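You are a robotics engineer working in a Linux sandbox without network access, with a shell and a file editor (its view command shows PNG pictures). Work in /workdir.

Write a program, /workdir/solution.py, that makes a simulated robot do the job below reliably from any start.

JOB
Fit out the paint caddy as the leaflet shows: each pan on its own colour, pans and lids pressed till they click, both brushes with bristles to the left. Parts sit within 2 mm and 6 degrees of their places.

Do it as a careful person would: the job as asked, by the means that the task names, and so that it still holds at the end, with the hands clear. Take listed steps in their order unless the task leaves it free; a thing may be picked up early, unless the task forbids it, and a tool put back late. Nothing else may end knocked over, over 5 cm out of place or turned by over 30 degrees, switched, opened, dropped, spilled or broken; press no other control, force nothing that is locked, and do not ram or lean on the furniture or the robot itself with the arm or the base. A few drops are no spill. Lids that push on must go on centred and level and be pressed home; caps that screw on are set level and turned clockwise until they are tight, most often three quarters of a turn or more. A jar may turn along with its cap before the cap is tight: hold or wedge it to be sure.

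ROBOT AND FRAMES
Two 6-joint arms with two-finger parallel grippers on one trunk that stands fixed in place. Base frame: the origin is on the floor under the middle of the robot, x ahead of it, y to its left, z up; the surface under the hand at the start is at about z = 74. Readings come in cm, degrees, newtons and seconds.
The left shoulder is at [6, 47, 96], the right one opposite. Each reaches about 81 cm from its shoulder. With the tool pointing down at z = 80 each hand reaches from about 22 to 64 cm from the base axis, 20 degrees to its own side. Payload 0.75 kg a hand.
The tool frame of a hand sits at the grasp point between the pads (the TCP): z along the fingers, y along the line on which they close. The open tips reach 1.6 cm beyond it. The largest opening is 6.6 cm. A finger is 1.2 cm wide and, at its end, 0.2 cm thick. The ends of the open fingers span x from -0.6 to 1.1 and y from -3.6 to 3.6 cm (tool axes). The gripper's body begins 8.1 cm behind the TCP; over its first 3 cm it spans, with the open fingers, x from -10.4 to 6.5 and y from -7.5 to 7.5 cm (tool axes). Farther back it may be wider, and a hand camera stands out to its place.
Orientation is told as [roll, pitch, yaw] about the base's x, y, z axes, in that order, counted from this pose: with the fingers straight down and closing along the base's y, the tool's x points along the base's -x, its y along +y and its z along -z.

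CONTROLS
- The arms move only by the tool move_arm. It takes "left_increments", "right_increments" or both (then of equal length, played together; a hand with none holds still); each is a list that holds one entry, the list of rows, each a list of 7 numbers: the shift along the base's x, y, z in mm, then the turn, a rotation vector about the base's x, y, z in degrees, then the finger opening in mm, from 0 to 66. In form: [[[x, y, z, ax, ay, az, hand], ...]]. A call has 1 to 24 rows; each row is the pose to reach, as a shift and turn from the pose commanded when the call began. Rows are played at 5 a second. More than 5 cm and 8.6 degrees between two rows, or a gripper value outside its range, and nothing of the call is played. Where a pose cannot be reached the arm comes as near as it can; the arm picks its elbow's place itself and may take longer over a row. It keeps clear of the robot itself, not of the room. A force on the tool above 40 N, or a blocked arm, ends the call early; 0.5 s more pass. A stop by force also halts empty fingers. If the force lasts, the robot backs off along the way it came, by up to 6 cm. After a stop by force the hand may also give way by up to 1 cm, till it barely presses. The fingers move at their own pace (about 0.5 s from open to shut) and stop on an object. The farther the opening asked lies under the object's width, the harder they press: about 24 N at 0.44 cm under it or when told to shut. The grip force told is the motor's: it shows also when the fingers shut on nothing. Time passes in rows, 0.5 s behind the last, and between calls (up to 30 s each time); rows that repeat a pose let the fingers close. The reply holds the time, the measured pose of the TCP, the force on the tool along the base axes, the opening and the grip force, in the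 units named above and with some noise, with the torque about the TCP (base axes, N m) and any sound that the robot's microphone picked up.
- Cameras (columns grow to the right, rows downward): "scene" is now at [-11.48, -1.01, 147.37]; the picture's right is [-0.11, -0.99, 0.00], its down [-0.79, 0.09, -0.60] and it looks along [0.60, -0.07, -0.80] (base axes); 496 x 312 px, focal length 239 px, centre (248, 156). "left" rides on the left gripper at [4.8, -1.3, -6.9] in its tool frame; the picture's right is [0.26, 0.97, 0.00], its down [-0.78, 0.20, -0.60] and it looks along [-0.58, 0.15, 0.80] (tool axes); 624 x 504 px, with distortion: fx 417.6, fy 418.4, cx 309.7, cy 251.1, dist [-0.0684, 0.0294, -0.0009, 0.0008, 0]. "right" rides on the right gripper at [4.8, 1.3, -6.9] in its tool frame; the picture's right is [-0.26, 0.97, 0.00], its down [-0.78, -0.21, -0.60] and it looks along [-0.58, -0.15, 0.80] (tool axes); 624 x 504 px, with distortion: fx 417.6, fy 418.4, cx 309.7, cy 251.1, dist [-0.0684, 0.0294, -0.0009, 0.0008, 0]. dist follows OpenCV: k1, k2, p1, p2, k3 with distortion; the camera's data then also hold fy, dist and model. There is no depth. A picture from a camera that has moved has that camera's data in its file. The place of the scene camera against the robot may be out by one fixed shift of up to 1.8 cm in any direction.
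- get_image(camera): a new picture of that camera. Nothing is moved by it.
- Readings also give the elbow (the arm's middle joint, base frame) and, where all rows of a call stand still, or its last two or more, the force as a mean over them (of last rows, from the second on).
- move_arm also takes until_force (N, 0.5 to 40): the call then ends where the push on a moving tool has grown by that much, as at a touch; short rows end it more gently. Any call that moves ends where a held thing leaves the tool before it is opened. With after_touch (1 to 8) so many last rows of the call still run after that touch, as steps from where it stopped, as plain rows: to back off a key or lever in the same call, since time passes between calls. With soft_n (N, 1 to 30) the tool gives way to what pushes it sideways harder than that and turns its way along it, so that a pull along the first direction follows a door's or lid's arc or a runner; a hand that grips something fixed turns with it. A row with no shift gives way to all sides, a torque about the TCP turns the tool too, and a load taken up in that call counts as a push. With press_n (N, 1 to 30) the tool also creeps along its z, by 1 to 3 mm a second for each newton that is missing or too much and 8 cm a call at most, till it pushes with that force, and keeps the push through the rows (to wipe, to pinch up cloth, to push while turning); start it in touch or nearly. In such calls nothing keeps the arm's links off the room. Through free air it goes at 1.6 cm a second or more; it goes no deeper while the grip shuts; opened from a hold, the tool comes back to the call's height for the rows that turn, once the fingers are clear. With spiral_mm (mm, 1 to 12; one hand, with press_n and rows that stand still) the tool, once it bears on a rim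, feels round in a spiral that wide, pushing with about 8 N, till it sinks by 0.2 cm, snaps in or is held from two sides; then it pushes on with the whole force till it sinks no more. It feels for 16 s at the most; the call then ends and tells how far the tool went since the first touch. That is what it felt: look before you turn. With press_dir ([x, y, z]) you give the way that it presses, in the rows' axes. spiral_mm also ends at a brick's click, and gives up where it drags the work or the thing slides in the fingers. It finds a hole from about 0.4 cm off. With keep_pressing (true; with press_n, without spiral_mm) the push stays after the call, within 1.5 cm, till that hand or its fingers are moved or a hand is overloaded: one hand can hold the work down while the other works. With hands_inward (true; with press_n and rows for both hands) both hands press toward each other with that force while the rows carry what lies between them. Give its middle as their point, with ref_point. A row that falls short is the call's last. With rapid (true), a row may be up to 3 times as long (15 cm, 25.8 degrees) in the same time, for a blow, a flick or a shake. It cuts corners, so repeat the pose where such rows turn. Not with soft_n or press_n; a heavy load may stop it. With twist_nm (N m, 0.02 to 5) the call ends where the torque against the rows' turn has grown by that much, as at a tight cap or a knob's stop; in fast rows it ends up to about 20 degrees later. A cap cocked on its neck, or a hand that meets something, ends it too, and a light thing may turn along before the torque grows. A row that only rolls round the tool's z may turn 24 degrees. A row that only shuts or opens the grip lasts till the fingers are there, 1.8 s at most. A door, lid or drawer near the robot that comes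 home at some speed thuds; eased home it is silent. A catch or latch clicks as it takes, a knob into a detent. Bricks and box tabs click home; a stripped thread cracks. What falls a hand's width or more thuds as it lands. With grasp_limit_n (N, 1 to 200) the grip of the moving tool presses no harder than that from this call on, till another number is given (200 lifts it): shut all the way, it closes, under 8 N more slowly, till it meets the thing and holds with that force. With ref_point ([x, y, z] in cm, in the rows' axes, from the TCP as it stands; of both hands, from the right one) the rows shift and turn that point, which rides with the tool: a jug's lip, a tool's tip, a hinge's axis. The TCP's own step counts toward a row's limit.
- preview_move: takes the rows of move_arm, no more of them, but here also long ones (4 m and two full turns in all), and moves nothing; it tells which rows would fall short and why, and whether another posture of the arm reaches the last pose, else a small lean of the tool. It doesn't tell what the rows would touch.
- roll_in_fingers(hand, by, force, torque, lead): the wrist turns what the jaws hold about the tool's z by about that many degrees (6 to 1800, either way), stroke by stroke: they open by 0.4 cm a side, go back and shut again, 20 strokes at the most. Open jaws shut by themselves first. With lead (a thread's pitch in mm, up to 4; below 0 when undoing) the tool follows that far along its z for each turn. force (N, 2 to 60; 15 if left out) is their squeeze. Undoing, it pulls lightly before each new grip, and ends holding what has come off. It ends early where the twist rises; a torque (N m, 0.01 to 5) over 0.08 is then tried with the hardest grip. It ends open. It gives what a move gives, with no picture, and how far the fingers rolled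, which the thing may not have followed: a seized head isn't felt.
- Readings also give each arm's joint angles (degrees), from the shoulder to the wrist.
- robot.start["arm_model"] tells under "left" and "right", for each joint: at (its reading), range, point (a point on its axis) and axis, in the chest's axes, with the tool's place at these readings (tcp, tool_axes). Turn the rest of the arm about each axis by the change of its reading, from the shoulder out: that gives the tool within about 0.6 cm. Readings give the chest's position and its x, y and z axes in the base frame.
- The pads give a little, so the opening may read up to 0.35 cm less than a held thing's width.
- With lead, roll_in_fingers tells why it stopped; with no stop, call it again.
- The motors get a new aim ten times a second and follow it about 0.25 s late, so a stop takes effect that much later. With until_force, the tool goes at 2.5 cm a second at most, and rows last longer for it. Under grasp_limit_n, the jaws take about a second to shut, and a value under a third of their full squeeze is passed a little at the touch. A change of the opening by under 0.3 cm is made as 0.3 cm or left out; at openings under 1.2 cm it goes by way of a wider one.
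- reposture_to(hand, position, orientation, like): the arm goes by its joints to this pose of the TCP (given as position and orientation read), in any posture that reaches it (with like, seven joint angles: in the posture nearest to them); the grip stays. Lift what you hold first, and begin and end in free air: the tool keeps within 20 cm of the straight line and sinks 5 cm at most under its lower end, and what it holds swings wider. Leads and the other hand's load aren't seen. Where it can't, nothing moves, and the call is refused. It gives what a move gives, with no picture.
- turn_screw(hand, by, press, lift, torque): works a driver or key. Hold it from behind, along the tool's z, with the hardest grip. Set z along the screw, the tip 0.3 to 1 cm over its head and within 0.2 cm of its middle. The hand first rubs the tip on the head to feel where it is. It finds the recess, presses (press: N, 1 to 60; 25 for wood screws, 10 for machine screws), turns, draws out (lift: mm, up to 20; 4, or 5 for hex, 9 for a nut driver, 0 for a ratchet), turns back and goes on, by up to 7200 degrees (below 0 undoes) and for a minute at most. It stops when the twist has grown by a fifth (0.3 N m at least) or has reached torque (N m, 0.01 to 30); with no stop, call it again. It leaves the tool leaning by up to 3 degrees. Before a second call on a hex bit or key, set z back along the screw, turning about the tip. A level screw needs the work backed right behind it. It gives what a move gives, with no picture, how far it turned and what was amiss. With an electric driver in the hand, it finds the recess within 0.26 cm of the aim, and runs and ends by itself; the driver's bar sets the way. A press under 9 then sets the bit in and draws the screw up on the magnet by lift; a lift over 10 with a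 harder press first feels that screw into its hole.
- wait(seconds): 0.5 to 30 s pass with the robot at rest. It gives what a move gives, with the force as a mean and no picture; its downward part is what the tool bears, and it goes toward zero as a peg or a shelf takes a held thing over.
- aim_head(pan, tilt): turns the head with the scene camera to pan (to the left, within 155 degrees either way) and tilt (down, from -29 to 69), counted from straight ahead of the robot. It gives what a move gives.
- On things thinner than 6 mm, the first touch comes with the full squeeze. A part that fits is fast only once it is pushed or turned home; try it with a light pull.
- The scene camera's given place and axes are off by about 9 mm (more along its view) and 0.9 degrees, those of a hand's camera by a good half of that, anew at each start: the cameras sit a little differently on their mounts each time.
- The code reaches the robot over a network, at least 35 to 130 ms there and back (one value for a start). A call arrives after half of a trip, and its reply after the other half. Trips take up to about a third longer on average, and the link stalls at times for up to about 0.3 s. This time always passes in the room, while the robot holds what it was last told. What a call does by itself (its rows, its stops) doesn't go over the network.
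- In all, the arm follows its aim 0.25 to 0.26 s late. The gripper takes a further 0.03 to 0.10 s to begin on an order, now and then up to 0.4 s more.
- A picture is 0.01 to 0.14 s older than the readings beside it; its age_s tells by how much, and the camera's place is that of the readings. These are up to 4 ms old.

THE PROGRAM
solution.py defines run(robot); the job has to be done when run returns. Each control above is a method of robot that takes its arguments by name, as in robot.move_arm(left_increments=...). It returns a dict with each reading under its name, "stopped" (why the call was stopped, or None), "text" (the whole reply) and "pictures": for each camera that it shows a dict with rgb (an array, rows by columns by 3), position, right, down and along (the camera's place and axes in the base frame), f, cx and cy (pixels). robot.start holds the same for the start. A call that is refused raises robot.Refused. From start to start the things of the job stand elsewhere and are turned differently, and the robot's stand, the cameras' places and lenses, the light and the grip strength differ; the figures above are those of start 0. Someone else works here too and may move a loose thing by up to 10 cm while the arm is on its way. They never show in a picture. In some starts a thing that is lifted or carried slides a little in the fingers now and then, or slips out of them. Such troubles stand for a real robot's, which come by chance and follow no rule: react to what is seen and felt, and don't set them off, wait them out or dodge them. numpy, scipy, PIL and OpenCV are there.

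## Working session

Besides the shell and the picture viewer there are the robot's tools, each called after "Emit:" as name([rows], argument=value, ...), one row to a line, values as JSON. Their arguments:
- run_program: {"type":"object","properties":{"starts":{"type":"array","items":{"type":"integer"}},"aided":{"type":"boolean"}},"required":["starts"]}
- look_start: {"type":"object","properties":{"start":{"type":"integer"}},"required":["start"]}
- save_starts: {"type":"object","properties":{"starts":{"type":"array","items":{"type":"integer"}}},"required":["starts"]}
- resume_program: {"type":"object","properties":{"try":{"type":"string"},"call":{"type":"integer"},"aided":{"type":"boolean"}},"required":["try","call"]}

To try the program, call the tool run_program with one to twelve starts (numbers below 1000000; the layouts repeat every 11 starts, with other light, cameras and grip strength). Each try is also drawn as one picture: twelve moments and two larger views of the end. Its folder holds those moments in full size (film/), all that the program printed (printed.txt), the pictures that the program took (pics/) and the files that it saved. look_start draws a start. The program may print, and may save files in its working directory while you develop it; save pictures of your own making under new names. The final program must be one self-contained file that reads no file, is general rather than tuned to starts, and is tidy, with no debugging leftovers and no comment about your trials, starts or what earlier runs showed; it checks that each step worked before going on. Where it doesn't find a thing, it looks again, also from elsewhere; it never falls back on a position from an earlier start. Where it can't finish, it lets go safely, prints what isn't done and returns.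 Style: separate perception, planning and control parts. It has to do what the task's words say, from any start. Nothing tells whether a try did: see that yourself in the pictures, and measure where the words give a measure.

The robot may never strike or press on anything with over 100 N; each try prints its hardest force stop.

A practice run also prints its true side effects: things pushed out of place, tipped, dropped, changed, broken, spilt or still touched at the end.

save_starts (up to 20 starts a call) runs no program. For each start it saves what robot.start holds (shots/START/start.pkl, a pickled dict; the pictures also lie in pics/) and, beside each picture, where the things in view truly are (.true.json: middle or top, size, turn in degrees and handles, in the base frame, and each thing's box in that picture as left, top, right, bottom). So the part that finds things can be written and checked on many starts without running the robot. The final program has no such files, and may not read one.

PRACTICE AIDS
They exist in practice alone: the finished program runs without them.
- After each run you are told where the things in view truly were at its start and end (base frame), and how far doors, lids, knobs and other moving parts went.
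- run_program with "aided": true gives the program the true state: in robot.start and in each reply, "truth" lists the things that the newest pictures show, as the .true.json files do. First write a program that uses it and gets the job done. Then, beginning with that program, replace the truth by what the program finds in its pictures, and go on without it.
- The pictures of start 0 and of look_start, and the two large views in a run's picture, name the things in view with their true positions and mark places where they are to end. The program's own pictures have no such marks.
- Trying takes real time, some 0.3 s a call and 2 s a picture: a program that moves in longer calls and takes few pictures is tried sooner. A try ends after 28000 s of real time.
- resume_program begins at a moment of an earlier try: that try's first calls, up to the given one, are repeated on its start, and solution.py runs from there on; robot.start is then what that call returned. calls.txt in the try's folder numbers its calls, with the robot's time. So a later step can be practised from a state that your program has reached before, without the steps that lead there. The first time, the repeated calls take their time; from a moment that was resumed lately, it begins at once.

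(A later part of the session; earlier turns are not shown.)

```bash
cd /workdir; cat src/h_plan.py src/g_views.py
```

```text
# ======================================================================================
# Planning: grips, free spots and the caddy's way
# ======================================================================================

TIP = np.array([0.3, 0.0, 1.6])         # the middle between the fingertips
TIP_HEIGHT = {"cup": 1.3, "lid": 0.3}   # above a part's underside
USUAL_TIP_HEIGHT = 0.9
HEADROOM = 2.2                          # between what the hand carries and the highest thing
HOVER = 8.0
LEANS = (0, 8, 15, 21, 26, 30, 34, 38, 41, 44)
HOME = (33.7, 2.2, -90.0)               # where the left arm reaches all slots, and the right one the wells and clips
CADDY_FRICTION = 9.0                    # N
FRICTION_RADIUS = 12.0
PLATFORM = np.array([(-30.0, -70.0, 60.0), (17.0, 70.0, 84.0)])


def box_distance(points, frame, box):
    local = carry(inverse(frame), points)
    return np.linalg.norm(np.maximum(np.maximum(box[0] - local, local - box[1]), 0), axis=-1)


def part_distance(points, part):
    if part.kind == "brush":
        return box_distance(points, part.pose, np.array([(-7.5, -2.6, -2.0), (7.5, 2.6, 0.6)]))
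    if part.kind not in ROUND:
        return box_distance(points, part.pose, body_of(part.kind))
    radius, height, _ = ROUND[part.kind]
    local = points - part.place
    return np.hypot(np.maximum(np.hypot(local[..., 0], local[..., 1]) - radius, 0), np.maximum(local[..., 2] - height, 0))


class World:
    """What the pictures have shown: the caddy, the leaflet, the loose parts and the places that are filled."""

    def __init__(self):
        self.caddy = self.leaflet = None
        self.parts, self.filled = [], []

    def note(self, found):
        for part in found:
            old = [other for other in self.parts if other.overlaps(part)]
            nearer = [other for other in old if other.distance < 0.7 * part.distance and np.linalg.norm(other.place - part.place) < 1]
            if part.perched or not (nearer or any(other.perched for other in old)):
                self.parts = [other for other in self.parts if other not in old] + [part]

    def forget(self, part):
        self.parts = [other for other in self.parts if other is not part]

    def known(self):
        """The loose parts and those that are in their places."""
        return self.parts + [Part(place.kind, self.caddy @ place.pose) for place in self.filled]

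    def off_fixtures(self, points):
        """How far the points lie from the robot's platform and from the leaflet."""
        distance = box_distance(points, np.eye(4), PLATFORM)
        if self.leaflet is not None:
            width, height, lean = LEAFLET
            sheet = np.array([(0, -width / 2, 0), (height, width / 2, height)])
            distance = np.minimum(distance, box_distance(points, self.leaflet @ pose(rotation=turn([0, lean, 0])), sheet) - 1)
        return distance

    def off_things(self, points, but=()):
        """How far the points lie from all that stands on the table, the caddy left out."""
        middle = points.mean(0)
        span = np.linalg.norm(points - middle, axis=1).max() + 15
        near = [part for part in self.parts if part not in but and np.linalg.norm(part.place - middle) < span]
        return np.min([self.off_fixtures(points)] + [part_distance(points, part) for part in near], axis=0)

    def clearance(self, points, but=()):
        board = np.array([(*-BOARD, -BOARD_THICK), (*BOARD, 0)])
        clips = [CLIP_BOX + (x + along, y, 0) for x, y in CLIPS for along in (-3, 3)]
        boxes = [board] + clips + [place.box for place in self.filled]
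        return min(self.off_things(points, but).min(), *(box_distance(points, self.caddy, box).min() for box in boxes))

    def skyline(self):
        return max([TABLE_Z + ROUND["cup"][1]] + [CADDY_Z + place.box[1, 2] for place in self.filled])


@dataclass
class Grip:
    """A way to take a part: the tool's pose, the part's pose in the tool's frame and its width between the fingers."""
    arm: Arm
    tool: np.ndarray
    held: np.ndarray
    width: float
    cost: float = 0.0
    skew: float = 0.0
    margin: float = 1.6

    @property
    def opening(self):
        return min(self.width + self.margin, WIDE_OPEN)

    def backed(self, distance):
        return self.tool @ pose((0, 0, -distance))


def leaning(frame, tip, pitch, roll=0.0):
    """The tool with its tips at this point of a frame, facing along its x and leaning forward and to the left."""
    return frame @ pose(tip, turn([roll, 0, 0]) @ turn([0, -pitch, 0]) @ TOOL_DOWN) @ pose(-TIP)


def stretch(arm, tool):
    """How far the wrist lies from the shoulder."""
    return np.linalg.norm(tool[:3, 3] - WRIST_TO_TOOL * tool[:3, 2] - arm.chain.shoulder)


def strain(arm, tool):
    """A cost for a pose that stretches the arm, twists its wrist or turns the hand far from how it is."""
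    yaw = yaw_of(tool[:3, :3] @ TOOL_DOWN)
    return (max(stretch(arm, tool) - 55, 0) ** 2 / 8 + (wrapped(yaw - bearing_from(arm, tool[:3, 3])) / 100) ** 4
            + abs(wrapped(yaw - yaw_of(arm.pose[:3, :3] @ TOOL_DOWN))) / 400)


def standing_grips(arm, part, final):
    """Grips on a part that stands upright. A final one suits putting it in; the rest only moving it."""
    if part.kind in ROUND:
        ways = [(bearing_from(arm, part.place) + swing, 0, 2 * ROUND[part.kind][0]) for swing in range(-150, 151, 15)]
    else:
        ways = [(yaw_of(part.pose) + 90 * quarter + skew, skew, 2 * PAN[1 - quarter % 2])
                for quarter in range(0, 4, 1 + final) for skew in ((0,) if final else (0, -8, 8, -15, 15, -21, 21))]
    for yaw, skew, width in ways:
        frame = part.pose @ flat_pose(0, 0, 0, yaw - yaw_of(part.pose))
        for pitch in (0,) if final else (*LEANS, -10, -20):
            sine = np.sin(np.radians(pitch))
            tool = leaning(frame, (0.3 * sine, 0, max(TIP_HEIGHT.get(part.kind, USUAL_TIP_HEIGHT if final else 0.7), 0.25 + 0.55 * abs(sine))), pitch)
            turned = flat_pose(0, 0, 0, 0 if part.kind in ROUND or width > 3 else 90)
            yield Grip(arm, tool, inverse(tool) @ frame @ turned, width, (pitch / 20) ** 2 + abs(skew) / 8, abs(skew))


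def brush_grips(arm, part):
    slope = np.degrees(np.arcsin(part.pose[2, 0]))
    frame = flat_pose(*part.place, yaw_of(part.pose)) @ pose(rotation=turn([0, -slope, 0]))
    deepest = min(0.45, part.place[2] - TABLE_Z - 0.28)
    for pitch, roll, side, less in product(LEANS[1:-3], LEANS, (1, -1), (0, 0.15, 0.3)[:3 if part.perched else 1]):
        tool = leaning(frame, (-0.2, 0, 0), pitch, side * roll) @ pose((0, 0, deepest - less))
        held = inverse(tool) @ frame @ pose(rotation=turn([side * roll, 0, 0]))
        yield Grip(arm, tool, held, 1.1, (pitch / 20) ** 2 + (roll / 22) ** 2 + 25 * less, margin=1.6 - roll / 80)


def seated_grip(arm, kind, lying):
    """The plain grip on a part that lies at this pose in or on its place."""
    frame = flat_pose(*lying[:3, 3], yaw_of(lying))
    if kind == "brush":
        tool = leaning(frame, (-0.2, 0, 0), LEANS[1]) @ pose((0, 0, 0.45))
    else:
        tool = leaning(frame, (0, 0, TIP_HEIGHT.get(kind, USUAL_TIP_HEIGHT)), 0)
    return Grip(arm, tool, inverse(tool) @ frame, 2 * body_of(kind)[1, 1], margin=1.2)


def best_grip(arms, part, world, final):
    """The easiest grip for which an arm has reach and room, or None."""
    if part.kind == "brush":
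        grips = [grip for arm in arms for grip in brush_grips(arm, part)]
    else:
        grips = [grip for arm in arms for grip in standing_grips(arm, part, final)]
    but = [other for other in world.parts if other is part or other.kind == part.kind == "brush"]
    rated = [(grip.cost + strain(grip.arm, grip.tool), k) for k, grip in enumerate(grips) if stretch(grip.arm, grip.tool) < 59.6]
    best = (np.inf, None)
    for cost, k in sorted(rated):
        if cost >= best[0]:
            break
        grip = grips[k]
        points = hand_points(grip.opening)
        if carry(grip.tool, points)[:, 2].min() < TABLE_Z + 0.05:
            continue
        room = min(world.clearance(carry(grip.backed(back), points), but) for back in (0, 1.5, 4, HOVER))
        room = min(room, carry(grip.tool, points[points[:, 2] < -3])[:, 2].min() - TABLE_Z - 0.5)
        cost += 3 * max(1.2 - room, 0) ** 2
        angles = grip.arm.chain.posture(grip.tool) if room > 0.2 else None
        if angles is not None and grip.arm.reaches(grip.backed(HOVER)):
            best = min(best, (cost + max(angles[SHOULDER] - 66, 0) ** 2 / 4, grip), key=lambda item: item[0])
    return best[1]


def lifted(arm, tool, rise):
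    """The pose raised by this much, and drawn in toward the shoulder where the arm would not reach it."""
    inward = unit(arm.chain.shoulder - tool[:3, 3]) * (1, 1, 0)
    options = [shifted(tool, rise * UP + step * inward) for step in (0, 0.5, 1, 2)]
    return next((option for option in options if arm.reaches(option)), tool)


def route(arm, world, goal, points):
    """Stops on the way to a goal that keep these points of the hand and its load over the things and off the fixtures."""
    def lacking(tool):
        return max(world.skyline() + HEADROOM - carry(tool, points)[:, 2].min(), 0)

    ends = [arm.pose, goal]
    first, last = (lifted(arm, end, lacking(end)) for end in ends)
    dip = max(lacking(arm.chain.forward(angles)) for angles in arm.path_to(last, arm.chain.solve(first, arm.angles), 4.2))
    first, last = (lifted(arm, end, dip) for end in (first, last))
    before = [first] * int(first[2, 3] > ends[0][2, 3] + 0.3)
    after = [last] * int(last[2, 3] > goal[2, 3] + 0.3) + [goal]
    needed = min(2.0, *(world.off_fixtures(carry(end, points)).min() - 0.2 for end in ends))
    path = arm.path_through(before + after)
    middle = arm.chain.forward(path[len(path) // 2])
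    detours = [shifted(middle, shift) for shift in ((-7, 0, 2), (7, 0, 5), (-14, 0, 5), (12, 0, 10))]
    options = []
    for stops in [before + after] + [before + [detour] + after for detour in detours if arm.reaches(detour)]:
        room = min(world.off_fixtures(carry(arm.chain.forward(angles), points)).min() for angles in arm.path_through(stops))
        if room >= needed:
            return stops
        options.append((room, stops))
    return max(options, key=lambda option: option[0])[1]


def caddy_way(caddy):
    """Poses, a small step apart, that draw the caddy in to where it has room, turn it, and draw it home."""
    start = np.r_[caddy[:2, 3], yaw_of(caddy)]
    end = np.r_[HOME[:2], start[2] + wrapped(HOME[2] - start[2])]
    spread = np.abs(heading(np.linspace(start[2], end[2], 30))[:, :2]) @ BOARD
    pivot = (max(HOME[0], PLATFORM[1, 0] + 2.0 + spread.max()), HOME[1])
    stops = [start, np.r_[pivot, start[2]], np.r_[pivot, end[2]], end]
    steps = [step for a, b in zip(stops, stops[1:])
             for step in np.linspace(a, b, int(np.linalg.norm((b - a) / (1, 1, 3.5))) + 2)[1:]]
    return [flat_pose(x, y, CADDY_Z, yaw) for x, y, yaw in steps]


def is_home(caddy, slack=1.0):
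    return np.linalg.norm(caddy[:2, 3] - HOME[:2]) < 1.2 * slack and abs(wrapped(yaw_of(caddy) - HOME[2])) < 4 * slack


def off_way(way, points):
    return np.min([off_caddy(step, points) for step in way], axis=0)


def parts_in_way(world):
    """The loose parts that the caddy would sweep up, or that would lie hard against it at home."""
    way = caddy_way(world.caddy)
    return [part for part in world.parts if part.perched or part.kind != "brush"
            and (off_way(way, part.place) < min(3.6, off_caddy(world.caddy, part.place) - 0.3) or off_caddy(way[-1], part.place) < 4.2)]


def free_spot(grip, part, final_arm, world, way):
    """The tool's pose for setting a gripped part down where it has room and the final arm reaches it well, or None."""
    points = table_points((27, -57), (57, 59), 1.5)
    reach = np.linalg.norm((points - final_arm.chain.shoulder)[:, :2], axis=1)
    room = np.minimum(world.off_things(points, [part]), off_way(way, points) - 1)
    cost = np.linalg.norm(points - part.place, axis=1) / 15 + np.maximum(5.5 - room, 0) + np.maximum(reach - 52, 0) / 3
    hand, height = hand_points(grip.opening), RACK_Z if part.kind == "brush" else TABLE_Z
    taken = inverse(part.pose) @ grip.tool
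    for k in np.argsort(np.where((room > 3.8) & (reach > 31) & (reach < 58), cost, np.inf))[:60]:
        if not (room[k] > 3.8 and 31 < reach[k] < 58):
            break
        for swing in (0, -30, 30):
            yaw = bearing_from(grip.arm, points[k]) + swing - yaw_of(taken[:3, :3] @ TOOL_DOWN)
            tool = flat_pose(*points[k, :2], height, yaw) @ taken
            if (stretch(grip.arm, tool) < 59 and world.clearance(carry(tool, hand), [part]) > 1
                    and grip.arm.reaches(tool) and grip.arm.reaches(shifted(tool, 5 * UP))):
                return tool
    return None


def pinches(filled):
    """Tool poses, in the caddy's frame, with the fingertips in two empty slots that have a third between them; and their cost."""
    for colour in COLOURS[1:5] + COLOURS[7:11]:
        if any(place.kind in SLOTS and 1 < np.linalg.norm(SLOTS[place.kind] - SLOTS[colour]) < 4 for place in filled):
            continue
        for yaw in (90, -90):
            for pitch in (0, 10, 20, 30):
                depth = RECESS - 0.5 * np.sin(np.radians(pitch))
                yield leaning(flat_pose(*SLOTS[colour], 0, yaw), (0, 0, -depth), pitch), pitch / 10 + np.linalg.norm(SLOTS[colour]) / 2


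def drag_path(arm, world, pinch, way):
    """The arm's joint angles for as much of the way as it can follow with this pinch."""
    path, hand = [], hand_points(6.0)
    for step in way:
        angles = arm.chain.posture(step @ pinch) if stretch(arm, step @ pinch) < 59.2 else None
        if angles is None or (path and np.abs(angles - path[-1]).max() > 30) or world.off_things(carry(step @ pinch, hand)).min() < 0.5:
            break
        path.append(angles)
    return path


def best_drag(arms, world):
    """The arm and the pinch that take the caddy farthest along its way in one go."""
    way = [world.caddy] + caddy_way(world.caddy)
    rated = []
    for arm in arms:
        for pinch, cost in pinches(world.filled):
            steps = next((k for k, step in enumerate(way) if stretch(arm, step @ pinch) > 59.2), len(way))
            rated.append((cost - steps, steps, arm, pinch))
    best = (np.inf, None)
    for bound, most, arm, pinch in sorted(rated, key=lambda item: item[0]):
        if bound >= best[0]:
            break
        path = drag_path(arm, world, pinch, way)
        if len(path) > 2 and arm.reaches(world.caddy @ pinch @ pose((0, 0, -HOVER))):
            cost = bound + most - len(path) + max(abs(path[-1][ROLL]) - 120, 0) / 15
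            best = min(best, (cost, (arm, pinch)), key=lambda item: item[0])
    return best[1]


def drag_loads(way, count):
    """The force and torque that friction on the table asks for at each step of the way."""
    steps = np.array([gap(a, b) for a, b in zip(way, way[1:count])])
    slides = unit(np.c_[steps[:, :2], np.radians(steps[:, 5]) * FRICTION_RADIUS]) * CADDY_FRICTION
    loads = np.zeros((count, 6))
    loads[1:, [0, 1, 5]] = slides * (1, 1, FRICTION_RADIUS / 100)
    return loads


# ======================================================================================
# Planning: where to look from
# ======================================================================================

VIEW_Z = 84.0
OPEN_HAND = hand_points(WIDE_OPEN)
BETWEEN_TIPS = np.array([0.4, 0.0, 1.6])
WORK_AREA = np.array([(18.0, -62.0), (77.0, 64.0)])


def bearing_from(arm, point):
    return np.degrees(np.arctan2(*(np.asarray(point)[:2] - arm.chain.shoulder[:2])[::-1]))


def parking_pose(arm):
    return hand_pose(arm.chain.shoulder + (25, 0.1 * arm.chain.shoulder[1], 4), 0)


def view_pose(arm, target, distance, swing=0.0, lean=(0, 0)):
    """The tool's pose for seeing the target between the fingertips.

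    Swing turns the tool from the way out from its shoulder; lean tips the fingers to the left and outward.
    """
    bearing = bearing_from(arm, target)
    tool = hand_pose((0, 0, 0), bearing + swing, turn([0, 0, bearing]) @ [lean[0], -lean[1], 0])
    eye = arm.mount[:3, 3]
    return shifted(tool, target - carry(tool, eye + distance * unit(BETWEEN_TIPS - eye)))


def in_free_air(arm, world, tool):
    """Whether the hand keeps above the things, off the robot's platform and short of the leaflet."""
    return (tool[2, 3] >= VIEW_Z and 23 <= tool[0, 3] <= 62 and arm.reaches(tool)
            and world.off_fixtures(carry(tool, OPEN_HAND)).min() > 3)


def inspection_pose(arm, world, target, distance, rng):
    """A pose that shows the target from about this far, or from farther if it must; a new one each time."""
    for loosening in np.linspace(0, 1, 150):
        tool = view_pose(arm, target, distance + 25 * loosening ** 2, rng.uniform(-60, 60), (0, rng.uniform(-12, 8 + 25 * loosening)))
        if in_free_air(arm, world, tool):
            return tool
    return None


def calibration_poses(arm, world, count, rng):
    """Poses that show the caddy from postures as unlike each other as may be."""
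    poses, features = [], []
    for _ in range(500):
        target = carry(world.caddy, (rng.uniform(-11, 3), rng.uniform(-1, 5), 0))
        tool = view_pose(arm, target, rng.uniform(17, 36), rng.uniform(-125, 125), (rng.uniform(-18, 18), rng.uniform(-12, 32)))
        if len(poses) < 60 and tool[2, 3] < 100 and in_free_air(arm, world, tool):
            poses.append(tool)
            features.append(arm.chain.posture(tool) / [40, 30, 30, 14, 16, 45])
    features = np.array(features)
    chosen = [int(np.abs(features[:, ROLL]).argmin())]
    while len(chosen) < min(count, len(poses)):
        chosen.append(int(np.linalg.norm(features[:, None] - features[chosen], axis=2).min(1).argmax()))
    return [poses[k] for k in sorted(chosen, key=lambda k: features[k, ROLL])]


def well_seen(view, points):
    """Which points of the table a view shows, with room round them, from near and steeply enough."""
    sight = view.eye - points
    distance = np.linalg.norm(sight, axis=1)
    seen = (distance < 56) & (sight[:, 2] > 0.62 * distance)
    for offset in heading(np.arange(4) * 90.0) * 2.5:
        seen &= view.shows(view.project(points + offset))
    return seen


def survey_poses(arm, world, sample_view, points, rng):
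    """A few poses whose pictures together show the points, as far as the arm can show them."""
    poses, cover = [], []
    for _ in range(700):
        target = points[rng.integers(len(points))]
        tool = view_pose(arm, target, rng.uniform(38, 48), rng.normal(0, 50), (0, rng.uniform(-20, 15)))
        if len(poses) < 200 and in_free_air(arm, world, tool):
            poses.append(tool)
            cover.append(well_seen(sample_view.seen_from(tool @ arm.mount), points))
    chosen, unseen = [], np.ones(len(points), bool)
    while poses:
        gains = (np.array(cover) & unseen).sum(1)
        if gains.max() < max(1, 0.006 * len(points)):
            break
        chosen.append(poses[gains.argmax()])
        unseen &= ~cover[gains.argmax()]
    return shortest_tour(arm, chosen)


def shortest_tour(arm, poses):
    left, tour, angles = [(arm.chain.posture(tool), tool) for tool in poses], [], arm.angles
    while left:
        angles, tool = left.pop(int(np.argmin([np.abs((other - angles) * [2, 2, 1, 1, 1, 1]).max() for other, _ in left])))
        tour.append(tool)
    return tour


def table_points(low, high, spacing=3.0):
    xs, ys = np.meshgrid(np.arange(low[0], high[0] + 0.1, spacing), np.arange(low[1], high[1] + 0.1, spacing))
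    return np.c_[xs.ravel(), ys.ravel(), np.full(xs.size, TABLE_Z + 1)]
```

```bash
cd /workdir; cat src/b_shapes.py
```

```text
# ======================================================================================
# Shapes of the things
# ======================================================================================

TABLE_Z = 74.0
BOARD = np.array([15.6, 9.25])          # half sizes; the caddy's frame lies in its top face
BOARD_THICK = 1.8
CADDY_Z = TABLE_Z + BOARD_THICK
RECESS = 0.5                            # depth of slots and wells
SLOT = np.array([1.04, 1.63])
LABEL = np.array([0.81, 1.39])
WELL_RADIUS = 2.04
PAN = np.array([1.0, 1.6])
PAN_HEIGHT = 1.5
PAINT = np.array([0.9, 1.5])
PAN_BAND = (0.53, 1.29)
COLOURS = ["white", "yellow", "orange", "red", "pink", "purple", "blue", "teal", "green", "gold", "brown", "black"]
SLOTS = {name: np.array([-13.3 + 2.9 * (i % 6), 5.95 if i < 6 else -0.05]) for i, name in enumerate(COLOURS)}
ROUND = {"dish": (1.97, 1.78, 1.69), "cup": (1.99, 3.58, 1.7), "lid": (2.33, 1.1, 0)}   # radius, height, bore
HANDLE = ([-7.2, -3.3, 0.5, 0.55, 2.35], [0.36, 0.55, 0.55, 0.39, 0.39])                # places and radii
FERRULE = (2.34, 5.34)
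RACK_Z = TABLE_Z + 2.0                  # the height of a brush's axis on its rack
RACK_RISE = 1.42                        # how much higher that is than on the table
CLIPS = [(-5.5, -4.65), (-5.5, -7.65)]
CLIP_BOX = np.array([(-0.7, -1.05, 0), (0.7, 1.05, 1.35)])
WELLS = {"dish": [(6.4, -1.75), (12.2, -1.75)], "cup": [(6.4, 5.75), (12.2, 5.75)]}
LID_DEPTH = 0.8
LEAFLET = (42.0, 29.7, 30.0)            # width, height, backward lean

# Colours as they show when the table top shows as "table".
PALETTE = dict(
    table=(170, 170, 170), wood=(112, 72, 52), wall=(62, 40, 30), floor=(150, 152, 160), rim=(190, 195, 210),
    white=(195, 200, 220), yellow=(198, 172, 24), orange=(188, 101, 34), red=(152, 32, 37), pink=(188, 111, 158),
    purple=(82, 46, 138), blue=(40, 64, 170), teal=(37, 125, 147), green=(58, 116, 60), gold=(148, 122, 56),
    brown=(86, 55, 46), black=(30, 31, 35), side=(140, 142, 152), shade=(150, 140, 125),
    dish=(200, 203, 220), cup=(110, 112, 120), lid=(42, 90, 165), brush=(145, 30, 36), steel=(150, 150, 155),
    bristle=(125, 78, 50), dull=(75, 66, 56), dim=(110, 100, 85))
SHADOW = np.array([0.68, 0.63, 0.54])   # what a full shadow leaves of red, green and blue
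DARK_LEVEL = 15.0
BLOOM = 0.002                           # how far a pan's bright rim seems to spread, for each cm it is away


@dataclass(frozen=True, eq=False)
class Place:
    """Where a part belongs: its pose in the caddy's frame, how deep it goes in, and the arm that puts it there."""
    kind: str
    pose: np.ndarray
    depth: float
    side: str

    @property
    def buried(self):
        return RECESS + 0.1 if self.pose[2, 3] < 0 else -1.0

    @property
    def clicks(self):
        return self.kind in COLOURS or self.kind == "lid"

    @property
    def base(self):
        """The place of the part that this one sits on, if any."""
        return next((other for other in PLACES if self.kind == "lid" and other.kind == "cup"
                     and np.allclose(other.pose[:2, 3], self.pose[:2, 3])), None)

    @property
    def box(self):
        return np.sort(carry(self.pose, body_of(self.kind)), axis=0) + [[-0.08], [0.08]]


PLACES = ([Place(colour, flat_pose(*SLOTS[colour], -RECESS, 0), RECESS, "left") for colour in COLOURS]
          + [Place(kind, flat_pose(*well, -RECESS, 180), RECESS, "right") for kind in WELLS for well in WELLS[kind]]
          + [Place("lid", flat_pose(*well, ROUND["cup"][1] - RECESS - LID_DEPTH, 180), LID_DEPTH, "right") for well in WELLS["cup"]]
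          + [Place("brush", flat_pose(*clip, 1.05, 180), 0.85, "right") for clip in CLIPS])


def body_of(kind):
    """The lowest and the highest corner of the box round a part, in its own frame."""
    if kind == "brush":
        return np.array([(-7.5, -0.55, -0.55), (7.5, 0.55, 0.55)])
    half, height = ((ROUND[kind][0],) * 2, ROUND[kind][1]) if kind in ROUND else (PAN, PAN_HEIGHT)
    return np.array([(-half[0], -half[1], 0), (*half, height)])


def hull_of(kind):
    """Points that span a part's body."""
    if kind not in ROUND:
        return box_corners(*body_of(kind))
    ring = ROUND[kind][0] * heading(np.arange(12) * 30.0)
    return np.r_[ring, ring + ROUND[kind][1] * UP]


def tone(colour):
    return np.log(np.asarray(PALETTE[colour] if isinstance(colour, str) else colour, np.float32) + DARK_LEVEL)


@dataclass
class Edges:
    """Points on a thing's edges, with the way along and across each and the step in tone across it (0: any step)."""
    points: np.ndarray
    along: np.ndarray
    across: np.ndarray
    step: np.ndarray

    def where(self, keep):
        return Edges(self.points[keep], self.along[keep], self.across[keep], self.step[keep])

    def moved(self, t):
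        return Edges(carry(t, self.points), self.along @ t[:3, :3].T, self.across @ t[:3, :3].T, self.step)

    def response(self, steps):
        """How strongly steps in tone, a row of them for each point, show its edge; and how strongly they should."""
        size = np.linalg.norm(self.step, axis=1)
        return (np.where(size[:, None] > 0, np.einsum("ijk,ik->ij", steps, unit(self.step)), np.linalg.norm(steps, axis=2)),
                np.where(size > 0, np.minimum(size, 0.9), 0.35))

    def facing(self, eye):
        """How far the eye stands out to the outer side of each level edge, for each cm of its height."""
        sight = eye - self.points
        return (sight * self.across).sum(1) / np.maximum(sight[:, 2], 0.1)


def joined(parts):
    return Edges(*(np.concatenate([getattr(p, name) for p in parts]) for name in ("points", "along", "across", "step")))


def make_edges(points, along, across, inner, outer):
    points = np.asarray(points, float)
    step = 0 if outer is None else tone(outer) - tone(inner)
    return Edges(points, *(np.broadcast_to(np.asarray(v, float), points.shape) for v in (along, across, step)))


def line_edges(start, end, across, inner, outer, spacing):
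    start, end = np.array(start, float), np.array(end, float)
    count = max(2, int(np.linalg.norm(end - start) / spacing) + 1)
    return make_edges(np.linspace(start, end, count), unit(end - start), across, inner, outer)


def rectangle_edges(middle, half, z, inner, outer, spacing=0.3, corner=0.15):
    sides = []
    for out in np.array([(1, 0, 0), (-1, 0, 0), (0, 1, 0), (0, -1, 0)], float):
        centre = np.r_[middle, z] + out * np.r_[half, 0]
        run = np.cross(UP, out) * np.r_[half - corner, 0]
        sides.append(line_edges(centre - run, centre + run, out, inner, outer, spacing))
    return joined(sides)


def circle_edges(middle, radius, z, inner, outer, count=48):
    out = heading(np.arange(count) * 360.0 / count)
    return make_edges(np.r_[middle, z] + radius * out, np.cross(UP, out), out, inner, outer)


def hidden_by_boxes(points, eye, boxes):
    """Which lines of sight from the points to the eye pass through one of the (low, high) boxes."""
    hidden = np.zeros(len(points), bool)
    sight = eye - points + 1e-9
    for low, high in boxes:
        a, b = (np.asarray(low) - points) / sight, (np.asarray(high) - points) / sight
        enter, leave = np.minimum(a, b).max(1), np.maximum(a, b).min(1)
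        hidden |= (enter < leave) & (leave > 0) & (enter < 1)
    return hidden


def grid(middle, half, z, count):
    x, y = np.meshgrid(np.linspace(-half[0], half[0], count[0]), np.linspace(-half[1], half[1], count[1]))
    return np.c_[x.ravel() + middle[0], y.ravel() + middle[1], np.full(x.size, z)]


def pan_edges(colour, eye, ground):
    """The borders of a pan's paint, of its top and of the band round its sides."""
    top = rectangle_edges((0, 0), PAN, PAN_HEIGHT, "rim", ground, 0.2)
    parts = [top.where(top.facing(eye) < 0)]
    if colour == "white":
        brink = rectangle_edges((0, 0), PAN, PAN_HEIGHT, "rim", "side", 0.2)
        foot = rectangle_edges((0, 0), PAN, 0, "side", None if ground is None else "shade", 0.2)
        return joined(parts + [brink.where(brink.facing(eye) >= 0), foot.where(foot.facing(eye) > 0.25)])
    parts = [rectangle_edges((0, 0), PAINT - BLOOM * (np.linalg.norm(eye) - 10), PAN_HEIGHT, colour, "rim", 0.2, 0.2)]
    for z, way in zip(PAN_BAND, (-1, 1)):
        ring = rectangle_edges((0, 0), PAN, z, colour, "rim", 0.25)
        ring = ring.where(ring.facing(eye) > 0.25)
        parts.append(Edges(ring.points, ring.along, ring.across * 0 + way * UP, ring.step))
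    return joined(parts)


def held_white_edges(eye):
    """The edges of the white pan that show between the fingers, where its top lies in shade and its near side is bright."""
    near = np.sign(eye[0])
    crossing = [(1, 0.18, "side", "dull"), (1, PAN_HEIGHT, "side", "rim"), (0.8, PAN_HEIGHT, "side", "rim"), (-1, PAN_HEIGHT, "rim", None)]
    parts = [line_edges((near * x, -1.45, z), (near * x, 1.45, z), (near * np.sign(x), 0, 0), *tones, 0.2) for x, z, *tones in crossing]
    return joined(parts + [line_edges((near, y, 0.3), (near, y, 1.4), (0, y, 0), "rim", "black", 0.07) for y in (-1.62, 1.62)])


def round_edges(kind, eye, ground):
    """The outline of a cup, dish or lid, and the borders of an open rim."""
    radius, height, bore = ROUND[kind]
    ground = {"cup": None, "lid": ground and "dim"}.get(kind, ground)
    top = circle_edges((0, 0), radius, height, kind, ground)
    foot = circle_edges((0, 0), radius, 0, kind, ground if kind == "lid" else None)
    parts = [top.where(top.facing(eye) < 0), foot.where(foot.facing(eye) > 0.05)]
    if np.hypot(*eye[:2]) > radius + 0.25 * eye[2]:
        for way in (-1, 1):
            out = heading(np.degrees(np.arctan2(eye[1], eye[0]) + way * np.arccos(radius / np.hypot(*eye[:2]))))
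            parts.append(line_edges(radius * out + 0.2 * UP, radius * out + (height - 0.2) * UP, out,
                                    kind, ground if kind == "lid" else None, 0.4))
    if bore:
        shade = "side" if kind == "dish" else None
        brink, mouth = circle_edges((0, 0), radius, height, kind, shade), circle_edges((0, 0), bore, height, kind, shade)
        parts += [brink.where(brink.facing(eye) > 0.05), Edges(mouth.points, mouth.along, -mouth.across, mouth.step)]
    return joined(parts)


def brush_edges(eye):
    """The outline of a brush's handle and the ends of its ferrule; the bristles point along x."""
    xs = np.r_[np.arange(-7.0, 0.3, 0.25), np.arange(0.9, 2.2, 0.25)]
    radii = np.interp(xs, *HANDLE)
    toward = unit(eye * [0, 1, 1])
    side = np.cross(toward, (1, 0, 0))
    sine = radii / np.linalg.norm(eye[1:])
    parts = [make_edges(np.outer(xs, (1, 0, 0)) + radii[:, None] * (np.outer(sine, toward) + way * side),
                        (1, 0, 0), way * side, "brush", "dull") for way in (-1, 1)]
    angles = np.radians(np.linspace(-50, 50, 7))[:, None]
    out, around = np.cos(angles) * toward + np.sin(angles) * side, np.cos(angles) * side - np.sin(angles) * toward
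    parts += [make_edges((FERRULE[0], 0, 0) + 0.4 * out, around, (1, 0, 0), "brush", "steel"),
              make_edges((FERRULE[1], 0, 0) + 0.4 * out, around, (1, 0, 0), "steel", "bristle")]
    return joined(parts)


def part_shape(kind, ground="table", buried=-1.0, held=False):
    """The function that gives a part's edges, above the height to which it is buried, as seen from an eye.

    A part's frame lies in its underside, a brush's in its middle.
    """
    def shape(eye):
        if kind == "brush":
            return brush_edges(eye)
        if kind == "white" and held:
            edges = held_white_edges(eye)
        else:
            edges = (round_edges if kind in ROUND else pan_edges)(kind, eye, ground)
        return edges.where(edges.points[:, 2] > buried)
    return shape


def landmark_edges(place, eye):
    """The edges of a seated part that tell where the caddy is."""
    if place.kind in ("dish", "lid"):
        edges = round_edges(place.kind, carry(inverse(place.pose), eye), None)
        return [edges.where(edges.points[:, 2] == ROUND[place.kind][1]).moved(place.pose)]
    if place.kind in COLOURS[1:]:
        return [rectangle_edges((0, 0), PAINT, PAN_HEIGHT, place.kind, "rim").moved(place.pose)]
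    return []


def caddy_edges(eye, filled=()):
    """The caddy's edges that show from the eye, with parts in these places."""
    rim = rectangle_edges((0, 0), BOARD, 0, "wood", "table", 0.5, 0.3)
    foot = rectangle_edges((0, 0), BOARD, -BOARD_THICK, "wall", "table", 0.7, 0.3)
    parts = [rim.where(rim.facing(eye) < -0.03), foot.where(foot.facing(eye) > 0.1)]
    for colour, middle in SLOTS.items():
        if any(place.kind == colour for place in filled):
            continue
        floor = [rectangle_edges(middle, SLOT, -RECESS, "floor", "wall")]
        if colour != "white":
            floor.append(rectangle_edges(middle, LABEL, -RECESS, colour, "floor", corner=0.3))
        floor = joined(floor)
        passing = floor.points + (eye - floor.points) * RECESS / (eye[2] + RECESS)
        parts.append(floor.where((np.abs(passing[:, :2] - middle) - SLOT).max(1) < -0.08))
        near = rectangle_edges(middle, SLOT, 0, "floor", "wood")
        far = rectangle_edges(middle, SLOT, 0, "wall", "wood")
        over_label = rectangle_edges(middle, SLOT, 0, colour, "wood", corner=0.6)
        slant = near.facing(eye) * RECESS
        parts += [near.where((slant > 0.01) & (slant < 0.14)), far.where(slant < -0.15)]
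        if colour not in ("brown", "orange"):
            parts.append(over_label.where(over_label.facing(eye) * RECESS > 0.3))
    for middle in WELLS["dish"] + WELLS["cup"]:
        lip = circle_edges(middle, WELL_RADIUS, 0, "wall", "wood")
        bottom = circle_edges(middle, WELL_RADIUS, -RECESS, "wood", "wall")
        parts += [lip.where(lip.facing(eye) < -0.25), bottom.where(bottom.facing(eye) < -0.25)]
    owned = [(None, joined(parts))] + [(place, edges) for place in filled for edges in landmark_edges(place, eye)]
    return joined([edges.where(~hidden_by_boxes(edges.points, eye, [place.box for place in filled if place is not owner]))
                   for owner, edges in owned])


def caddy_patches(filled=()):
    """Points inside the caddy's coloured areas and round it, and their tones."""
    seated = [place.kind for place in filled]
    patches = [(grid(SLOTS[c], LABEL * 0.6, PAN_HEIGHT - RECESS if c in seated else -RECESS, (3, 4)), c) for c in COLOURS]
    patches += [(grid((-6, y), (8.5, 0), 0, (20, 1)), "wood") for y in (2.95, -3.0)]
    patches += [(grid((9.3, 0), (5.5, 8), 0, (6, 8)), "wood"),
                (rectangle_edges((0, 0), BOARD - 0.5, 0, "wood", "wood", 1.0).points, "wood"),
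                (rectangle_edges((0, 0), BOARD + 1.0, -BOARD_THICK / 2, "wood", "wood", 1.0).points, "table")]
    return coloured(patches)


def coloured(patches):
    return (np.concatenate([points for points, _ in patches]),
            np.concatenate([np.tile(tone(colour), (len(points), 1)) for points, colour in patches]))


def finger_hulls(opening):
    """Convex bodies, in the tool's frame, that hold the fingers."""
    blade = [(x, y, 1.6) for x in (-0.1, 0.9) for y in (0, 0.2)] + \
            [(x, y, -4.6) for x in (-1.35, 2.45) for y in (0, 1.75)]
    root = box_corners((-1.35, 0.05, -6.0), (2.75, 2.0, -4.6))
    return [(np.array(body) + (0, opening / 2, 0)) * (1, side, 1) for side in (-1, 1) for body in (blade, root)]


def hand_points(opening):
    """Points all over the fingers and the front of the gripper's body, in the tool's frame."""
    points = [grid((-1.95, 0), (8.45, 7.5), z, (9, 8)) for z in (-8.1, -11.1)] + [grid((4.8, 0), (1.7, 3.0), -6.0, (2, 4))]
    for z in (1.6, 1.0, 0.3, -0.5, -1.5, -2.5, -3.5, -4.6, -6.0):
        back, front, thick = (np.interp(z, (-4.6, 1.6), ends) for ends in ((-1.35, -0.15), (2.45, 0.9), (1.75, 0.2)))
        points += [grid(((back + front) / 2, side * (opening + thick) / 2), ((front - back) / 2, thick / 2), z, (3, 2))
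                   for side in (-1, 1)]
    return np.concatenate(points)
```

```bash
cd /workdir; cat src/c_view.py src/d_caddy.py; cat dev/ed.py; cat dev/brief.sh; python3 -m pyflakes dev/core.py 2>&1 | head
```

```text
# ======================================================================================
# Perception: pictures, and fitting a shape to one
# ======================================================================================

def table_colour(rgb):
    """The colour of the lit table top in a picture that shows much of it."""
    pixels = cv2.resize(rgb, None, fx=0.25, fy=0.25, interpolation=cv2.INTER_AREA).reshape(-1, 3).astype(float)
    red, green, blue = pixels.T + 1
    pale = pixels[(red / green < 1.4) & (green / blue < 1.55) & (green / blue > 1.0) & (green > 60)]
    pale = pale if len(pale) >= 200 else pixels
    low, high = np.percentile(pale[:, 1], [45, 85])
    return np.median(pale[(pale[:, 1] >= low) & (pale[:, 1] <= high)], axis=0)


def chroma(tones):
    return tones - tones.mean(-1, keepdims=True)


def camera_pose(picture):
    axes = np.array([picture["right"], picture["down"], picture["along"]], float).T
    return pose(picture["position"], Rotation.from_matrix(axes).as_matrix())


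class View:
    """One picture, with its colours evened out by the table's, and the camera's lens and pose."""

    def __init__(self, picture, white):
        self.rgb = picture["rgb"].astype(np.float32) * (np.float32(PALETTE["table"]) / np.float32(white))
        self.smooth = cv2.GaussianBlur(self.rgb, (0, 0), 0.8)
        self.pose = camera_pose(picture)
        self.focal = np.array([picture["f"], picture.get("fy", picture["f"])], float)
        self.centre = np.array([picture["cx"], picture["cy"]], float) - 0.5
        self.dist = np.array(picture.get("dist", np.zeros(5)), float)
        self.clear = np.zeros(self.rgb.shape[:2], np.uint8)
        self.clear[3:-3, 3:-3] = 1

    @property
    def eye(self):
        return self.pose[:3, 3]

    def seen_from(self, camera):
        other = copy.copy(self)
        other.pose = camera
        return other

    def unmasked(self):
        other = copy.copy(self)
        other.clear = np.pad(np.ones_like(self.clear[6:, 6:]), 3)
        return other

    def project(self, points):
        local = (np.asarray(points, float) - self.eye) @ self.pose[:3, :3]
        depth = np.maximum(local[..., 2], 0.05)
        x, y = local[..., 0] / depth, local[..., 1] / depth
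        r2 = np.minimum(x * x + y * y, 1.5)
        k1, k2, p1, p2, k3 = self.dist
        gain = 1 + r2 * (k1 + r2 * (k2 + r2 * k3))
        x0, y0 = np.clip(x, -1.2, 1.2), np.clip(y, -1.2, 1.2)
        bent = np.stack([x * gain + 2 * p1 * x0 * y0 + p2 * (r2 + 2 * x0 * x0),
                         y * gain + p1 * (r2 + 2 * y0 * y0) + 2 * p2 * x0 * y0], -1)
        return bent * self.focal + self.centre

    def rays(self, pixels):
        lens = np.array([[self.focal[0], 0, self.centre[0]], [0, self.focal[1], self.centre[1]], [0, 0, 1]])
        flat = cv2.undistortPoints(np.asarray(pixels, float).reshape(-1, 1, 2), lens, self.dist).reshape(-1, 2)
        return unit(np.c_[flat, np.ones(len(flat))] @ self.pose[:3, :3].T)

    def on_level(self, pixels, z):
        rays = self.rays(pixels)
        return self.eye + rays * ((z - self.eye[2]) / np.minimum(rays[:, 2], -1e-3))[:, None]

    def blank(self, corners, margin=7):
        """Leaves out the part of the picture that a convex body covers."""
        corners = np.asarray(corners, float)
        share = np.linspace(0, 1, 6)[:, None, None, None]
        points = (corners[None, :, None] * share + corners[None, None] * (1 - share)).reshape(-1, 3)
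        points = points[(points - self.eye) @ self.pose[:3, 2] > 0.4]
        if len(points) > 2:
            hull = cv2.convexHull(self.project(points).round().astype(np.int32))
            cv2.fillConvexPoly(self.clear, hull, 0)
            cv2.polylines(self.clear, [hull], True, 0, 2 * margin + 1)

    def sample(self, image, pixels, how=cv2.INTER_LINEAR):
        pixels = np.asarray(pixels, np.float32)
        table = pixels.reshape(-1, pixels.shape[-2], 2)
        values = cv2.remap(image, table[..., 0], table[..., 1], how, borderMode=cv2.BORDER_CONSTANT)
        return values.reshape(pixels.shape[:-1] + image.shape[2:])

    def shows(self, pixels):
        return self.sample(self.clear, pixels, cv2.INTER_NEAREST) > 0


@dataclass
class Fit:
    """A thing's pose in one picture, the share that agrees of its edge points that show, their number, and the pose's covariance."""
    pose: np.ndarray
    share: float = 0.0
    count: int = 0
    covariance: np.ndarray = None


def edge_lines(view, edges):
    """Where the edge points fall in the picture, and the way across the edge there."""
    pixels = view.project(edges.points)
    along = unit(view.project(edges.points + 0.01 * edges.along) - pixels)
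    normal = np.c_[along[:, 1], -along[:, 0]]
    outward = view.project(edges.points + 0.01 * edges.across) - pixels
    return pixels, normal * np.sign((normal * outward).sum(1) + 1e-12)[:, None]


def find_edges(view, edges, pixels, normal, reach):
    """Looks across each edge for its step in tone. Gives how far off it lies, and whether there is one."""
    offsets = np.arange(-reach - 2, reach + 2.1, 0.5)
    profile = view.sample(view.smooth, pixels[:, None] + offsets[None, :, None] * normal[:, None]) + DARK_LEVEL
    level = profile.mean(1, keepdims=True)
    level = 0.5 * (level + level.mean(2, keepdims=True))
    steps, offsets = (profile[:, 5:] - profile[:, :-5]) / level, (offsets[5:] + offsets[:-5]) / 2
    rise, size = edges.response(steps)
    inner = rise[:, 1:-1]
    peaks = np.where((inner >= rise[:, :-2]) & (inner >= rise[:, 2:]), inner, 0)
    merit = np.minimum(peaks, 0.7 * size[:, None]) * (1 - 0.45 * (offsets[1:-1] / (reach + 1)) ** 2) + 0.05 * peaks
    row, best = np.arange(len(pixels)), merit.argmax(1) + 1
    before, top, after = rise[row, best - 1], rise[row, best], rise[row, best + 1]
    offset = offsets[best] + 0.25 * np.clip((before - after) / np.minimum(before - 2 * top + after, -1e-6), -1, 1)
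    return offset, peaks[row, best - 1] > np.maximum(0.2 * size, 0.04)


def fit_edges(view, shape, start, prior, reaches=(8, 6, 4, 3, 2), anchor=None):
    """Moves a shape, from the start pose on, till its edges lie on the picture's.

    shape(eye) gives the edges that show from a point in the thing's own frame. The prior tells how far
    (cm along and degrees about the base's axes) the pose may lie from the anchor, or else from the start.
    """
    anchor = start if anchor is None else anchor
    current, weight = start, np.diag(1 / np.asarray(prior, float) ** 2)
    fit = Fit(start)
    for reach in reaches:
        own = shape(carry(inverse(current), view.eye))
        if len(own.points):
            own = own.where(view.shows(view.project(carry(current, own.points))))
        if len(own.points) < 8:
            return Fit(start)
        pixels, normal = edge_lines(view, own.moved(current))
        offset, found = find_edges(view, own, pixels, normal, reach)
        target = pixels + offset[:, None] * normal
        for _ in range(4):
            points = carry(current, own.points)
            pixels = view.project(points)
            miss = ((target - pixels) * normal).sum(1)
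            slope = np.stack([((view.project(points + 0.01 * axis) - pixels) * normal).sum(1) * 100 for axis in np.eye(3)], 1)
            jacobian = np.c_[slope, np.cross(points - current[:3, 3], slope) * np.pi / 180]
            trust = found / (1 + (miss / (0.25 * reach)) ** 2) ** 2
            information = (jacobian.T * trust) @ jacobian + weight
            current = advanced(current, np.linalg.solve(
                information, (jacobian.T * trust) @ miss + weight @ gap(current, anchor)))
        agree = found & (np.abs(miss) < 1.2)
        fit = Fit(current, agree.mean(), len(agree), np.linalg.inv(information))
    return fit


def best_fit(view, shape, starts, prior, reaches, anchor=None, enough=0.92):
    best = Fit(starts[0])
    for start in starts:
        if best.share < enough:
            best = max(best, fit_edges(view, shape, start, prior, reaches, anchor), key=lambda fit: fit.share)
    return best


def likeness(seen, wanted):
    """From 1 where the tones seen suit the one wanted, in light or shade, down to -0.6."""
    darker = (seen - wanted).mean(-1)
    off = np.linalg.norm(chroma(seen - wanted), axis=-1) + 0.4 * np.maximum(np.abs(darker + 0.25) - 0.5, 0)
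    return np.clip(1 - off / (0.2 + 0.25 * np.linalg.norm(chroma(wanted))), -0.6, 1)


def match_patches(view, patches, start, span, spins=(0,), scales=(1,), stride=3):
    """The pose, within span pixels of the start, at which a thing's coloured patches suit the picture best."""
    points, wanted = patches
    small = cv2.resize(view.rgb, None, fx=1 / stride, fy=1 / stride, interpolation=cv2.INTER_AREA)
    clear = cv2.resize(view.clear, small.shape[1::-1], interpolation=cv2.INTER_NEAREST) > 0
    seen = np.log(small + DARK_LEVEL)
    kinds, which = np.unique(wanted, axis=0, return_inverse=True)
    steps = int(np.ceil(span / stride))
    gains = np.zeros((len(kinds), seen.shape[0] + 4 * steps + 2, seen.shape[1] + 4 * steps + 2), np.float32)
    pad = 2 * steps + 1
    for k, kind in enumerate(kinds):
        gains[k, pad:-pad, pad:-pad] = likeness(seen, kind) * clear
    best = (-np.inf, start)
    for spin in spins:
        for scale in scales:
            trial = pose(view.eye + (start[:3, 3] - view.eye) * scale, turn([0, 0, spin]) @ start[:3, :3])
            cells = ((view.project(carry(trial, points)) + 0.5) / stride).astype(int) + pad
            inside = ((cells >= steps) & (cells < np.array(gains.shape[:0:-1]) - steps)).all(1)
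            score = np.zeros((2 * steps + 1, 2 * steps + 1), np.float32)
            for (x, y), k in zip(cells[inside], which.ravel()[inside]):
                score += gains[k, y - steps:y + steps + 1, x - steps:x + steps + 1]
            if inside.any() and score.max() > best[0]:
                shift = (np.array(np.unravel_index(score.argmax(), score.shape))[::-1] - steps) * stride
                middle = view.project(carry(trial, points[inside]).mean(0))
                old, new = view.rays([middle, middle + shift])
                swing = turn(np.degrees(np.cross(old, new)))
                best = (score.max(), pose(view.eye + swing @ (trial[:3, 3] - view.eye), swing @ trial[:3, :3]))
    return best[1], best[0]


# ======================================================================================
# Perception: the caddy, and calibrating the arms by it
# ======================================================================================

def search_caddy(view, cell=0.5):
    """The likeliest pose of the caddy anywhere on the table."""
    xs, ys = np.arange(0, 100, cell), np.arange(-70, 70, cell)
    pixels = view.project(np.stack(np.broadcast_arrays(xs[:, None], ys[None], CADDY_Z), -1))
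    seen, clear = np.log(view.sample(view.rgb, pixels) + DARK_LEVEL), view.shows(pixels)
    points, wanted = caddy_patches()
    kinds, which = np.unique(wanted, axis=0, return_inverse=True)
    gains = [(likeness(seen, kind) * clear).astype(np.float32) for kind in kinds]
    pad, found = int(21 / cell), []
    for yaw in range(0, 360, 4):
        cells = (carry(flat_pose(0, 0, 0, yaw), points)[:, :2] / cell).round().astype(int) + pad
        score = sum(gains[k][i:i + len(xs) - 2 * pad, j:j + len(ys) - 2 * pad] for (i, j), k in zip(cells, which.ravel()))
        i, j = np.unravel_index(score.argmax(), score.shape)
        found.append((score[i, j], flat_pose(xs[i + pad], ys[j + pad], CADDY_Z, yaw)))
    return max(found, key=lambda item: item[0])[1]


def find_leaflet(view):
    """The pose of the leaflet's foot, with x pointing behind it, if the view shows its white sheet."""
    red, _, blue = np.moveaxis(np.log(view.smooth + DARK_LEVEL) - tone("table"), -1, 0)
    white = cv2.morphologyEx(((blue - red > 0.04) & (blue > 0.05)).astype(np.uint8), cv2.MORPH_CLOSE, np.ones((3, 3)))
    count, labels, boxes, _ = cv2.connectedComponentsWithStats(white)
    if count < 2:
        return None
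    pixels = np.argwhere(labels == 1 + boxes[1:, 4].argmax())[:, ::-1]
    left, right = view.on_level([pixels[(pixels @ way).argmax()] for way in ((-1, 1), (1, 1))], TABLE_Z)
    if abs(np.linalg.norm(left - right) - LEAFLET[0]) > 8:
        return None
    return flat_pose(*(left + right) / 2, np.degrees(np.arctan2(right[0] - left[0], left[1] - right[1])))


def sight_caddy(view, guess, filled=()):
    """Fits the caddy to a picture from a camera whose pose is known only roughly."""
    start, _ = match_patches(view, caddy_patches(filled), guess, 80, (-8, -4, 0, 4, 8), (0.92, 1, 1.08))
    fit = fit_edges(view, lambda eye: caddy_edges(eye, filled), start, [2, 2, 2, 5, 5, 5], (12, 9, 7, 5, 4, 3, 2))
    return fit if fit.share > 0.62 and fit.share * fit.count > 150 else None


def find_caddy(view, guess, filled=()):
    """The better fit of the caddy, from the guess or from a search of the whole picture; None if neither suits."""
    fits = [sight_caddy(view, start, filled) for start in (guess, search_caddy(view))]
    return max(filter(None, fits), key=lambda fit: fit.share, default=None)


def track_caddy(view, caddy, filled):
    """Fits the caddy, with parts in these places, where it has moved but little."""
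    starts = [caddy] + [shifted(caddy, step * way) for step in (0.3, 0.7) for way in heading(np.arange(6) * 60.0 + 100 * step)]
    return best_fit(view, lambda eye: caddy_edges(eye, filled), starts, [0.3, 0.3, 0.06, 0.2, 0.2, 0.7],
                    (12, 8, 5, 4, 3, 2), levelled(caddy), enough=0.75)


def levelled(caddy):
    return flat_pose(*caddy[:2, 3], CADDY_Z, yaw_of(caddy))


class Sight:
    """The caddy as an arm's camera saw it: the joint readings, the caddy's pose from the camera, and how much a miss weighs."""

    def __init__(self, arm, view, fit):
        self.arm, self.angles, self.seen = arm, arm.read_angles, inverse(view.pose) @ fit.pose
        lever = np.eye(6)
        lever[:3, 3:] = np.cross(np.eye(3), fit.pose[:3, 3] - view.eye).T * np.pi / 180
        spread = 4 * fit.covariance + lever @ np.diag([0.03] * 3 + [0.06] * 3) ** 2 @ lever.T
        self.weight = np.linalg.inv(np.linalg.cholesky(spread))

    def caddy(self, offsets, mount):
        return self.arm.chain.forward(self.angles + offsets) @ mount @ self.seen


class Calibration:
    """The arms' joint offsets and camera mounts that suit the sights best, if the caddy was moved before the one at split."""
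    OWN_SPREAD = [2.5] * 6 + [0.7] * 6 + [0.2] * 3      # joints, mount, and what an arm's view of the caddy stays off by
    MOVE_COST = 30.0

    def __init__(self, sights, split=0):
        self.sights, self.split = sights, split
        self.arms = list(dict.fromkeys(sight.arm for sight in sights))
        self.rough = [sight.caddy(0, sight.arm.read_mount) for sight in (sights[0], sights[-1])]
        self.spread = np.array(self.OWN_SPREAD * len(self.arms) + [5, 5, 10] * 2)
        values = np.zeros(len(self.spread))
        for outlier in (300.0, 20.0):
            values = least_squares(self.misses, values, args=(outlier,), x_scale=self.spread, max_nfev=8).x
        self.cost = (self.misses(values, outlier) ** 2).sum() + self.MOVE_COST * (split > 0)
        self.offsets, self.mounts, caddies = self.unpack(values)
        self.first, self.last = caddies[-1][int(split == 0)], caddies[-1][1]

    def unpack(self, values):
        own = values[:-6].reshape(-1, len(self.OWN_SPREAD))
        mounts = [arm.read_mount @ nudge(v[6:12]) for arm, v in zip(self.arms, own)]
        caddies = [[flat_pose(*(rough[:2, 3] + step[:2]), CADDY_Z, yaw_of(rough) + step[2])
                    for rough, step in zip(self.rough, values[-6:].reshape(2, 3) + v[12:])] for v in own]
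        return own[:, :6], mounts, caddies

    def misses(self, values, outlier):
        offsets, mounts, caddies = self.unpack(values)
        rows = []
        for number, sight in enumerate(self.sights):
            k = self.arms.index(sight.arm)
            miss = sight.weight @ gap(caddies[k][int(number >= self.split)], sight.caddy(offsets[k], mounts[k]))
            size = miss @ miss / outlier + 1e-9
            rows.append(miss * np.sqrt(np.log1p(size) / size))
        return np.r_[np.ravel(rows), values / self.spread]


def calibrate(sights):
    """Sets the arms' joint offsets and camera mounts so that the sights agree."""
    best = Calibration(sights)
    if best.cost > Calibration.MOVE_COST + 2 * len(sights):
        best = min([best] + [Calibration(sights, split) for split in range(1, len(sights))], key=lambda other: other.cost)
    for arm, offsets, mount in zip(best.arms, best.offsets, best.mounts):
        arm.offsets, arm.mount = offsets, mount
    return best
def sub(path,old,new,count=1):
    path='/workdir/'+path; s=open(path).read(); assert old in s,(path,old); open(path,'w').write(s.replace(old,new,count))
def between(path,start,end,new):
    path='/workdir/'+path; s=open(path).read(); a=s.index(start); b=len(s) if end is None else s.index(end,a); open(path,'w').write(s[:a]+new+s[b:])
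#!/bin/bash
# usage: brief.sh RUN
cd /workdir
for d in runs/$1*/; do echo -n "$(basename $d): "; grep -E "\] (press|enter|tamp|set_down|drag|find_in|true_up) " $d/trace.txt | awk '{ if($3=="TROUBLE") printf "[!%s]",$2; else if($2=="press") printf "%s", ($4=="True"?"C":"p"); else if($2=="enter") printf "%s ", ($(NF-2)=="True"?"":"x"); else if($2=="tamp") printf "T%s ",($4=="True"?"":"x"); else if($2=="set_down") printf "s "; else if($2=="drag") printf "D "; else if($2=="find_in") printf "%s ",($4=="sits=True"?".":"?") }'; echo; done
python3.13: No module named pyflakes
```

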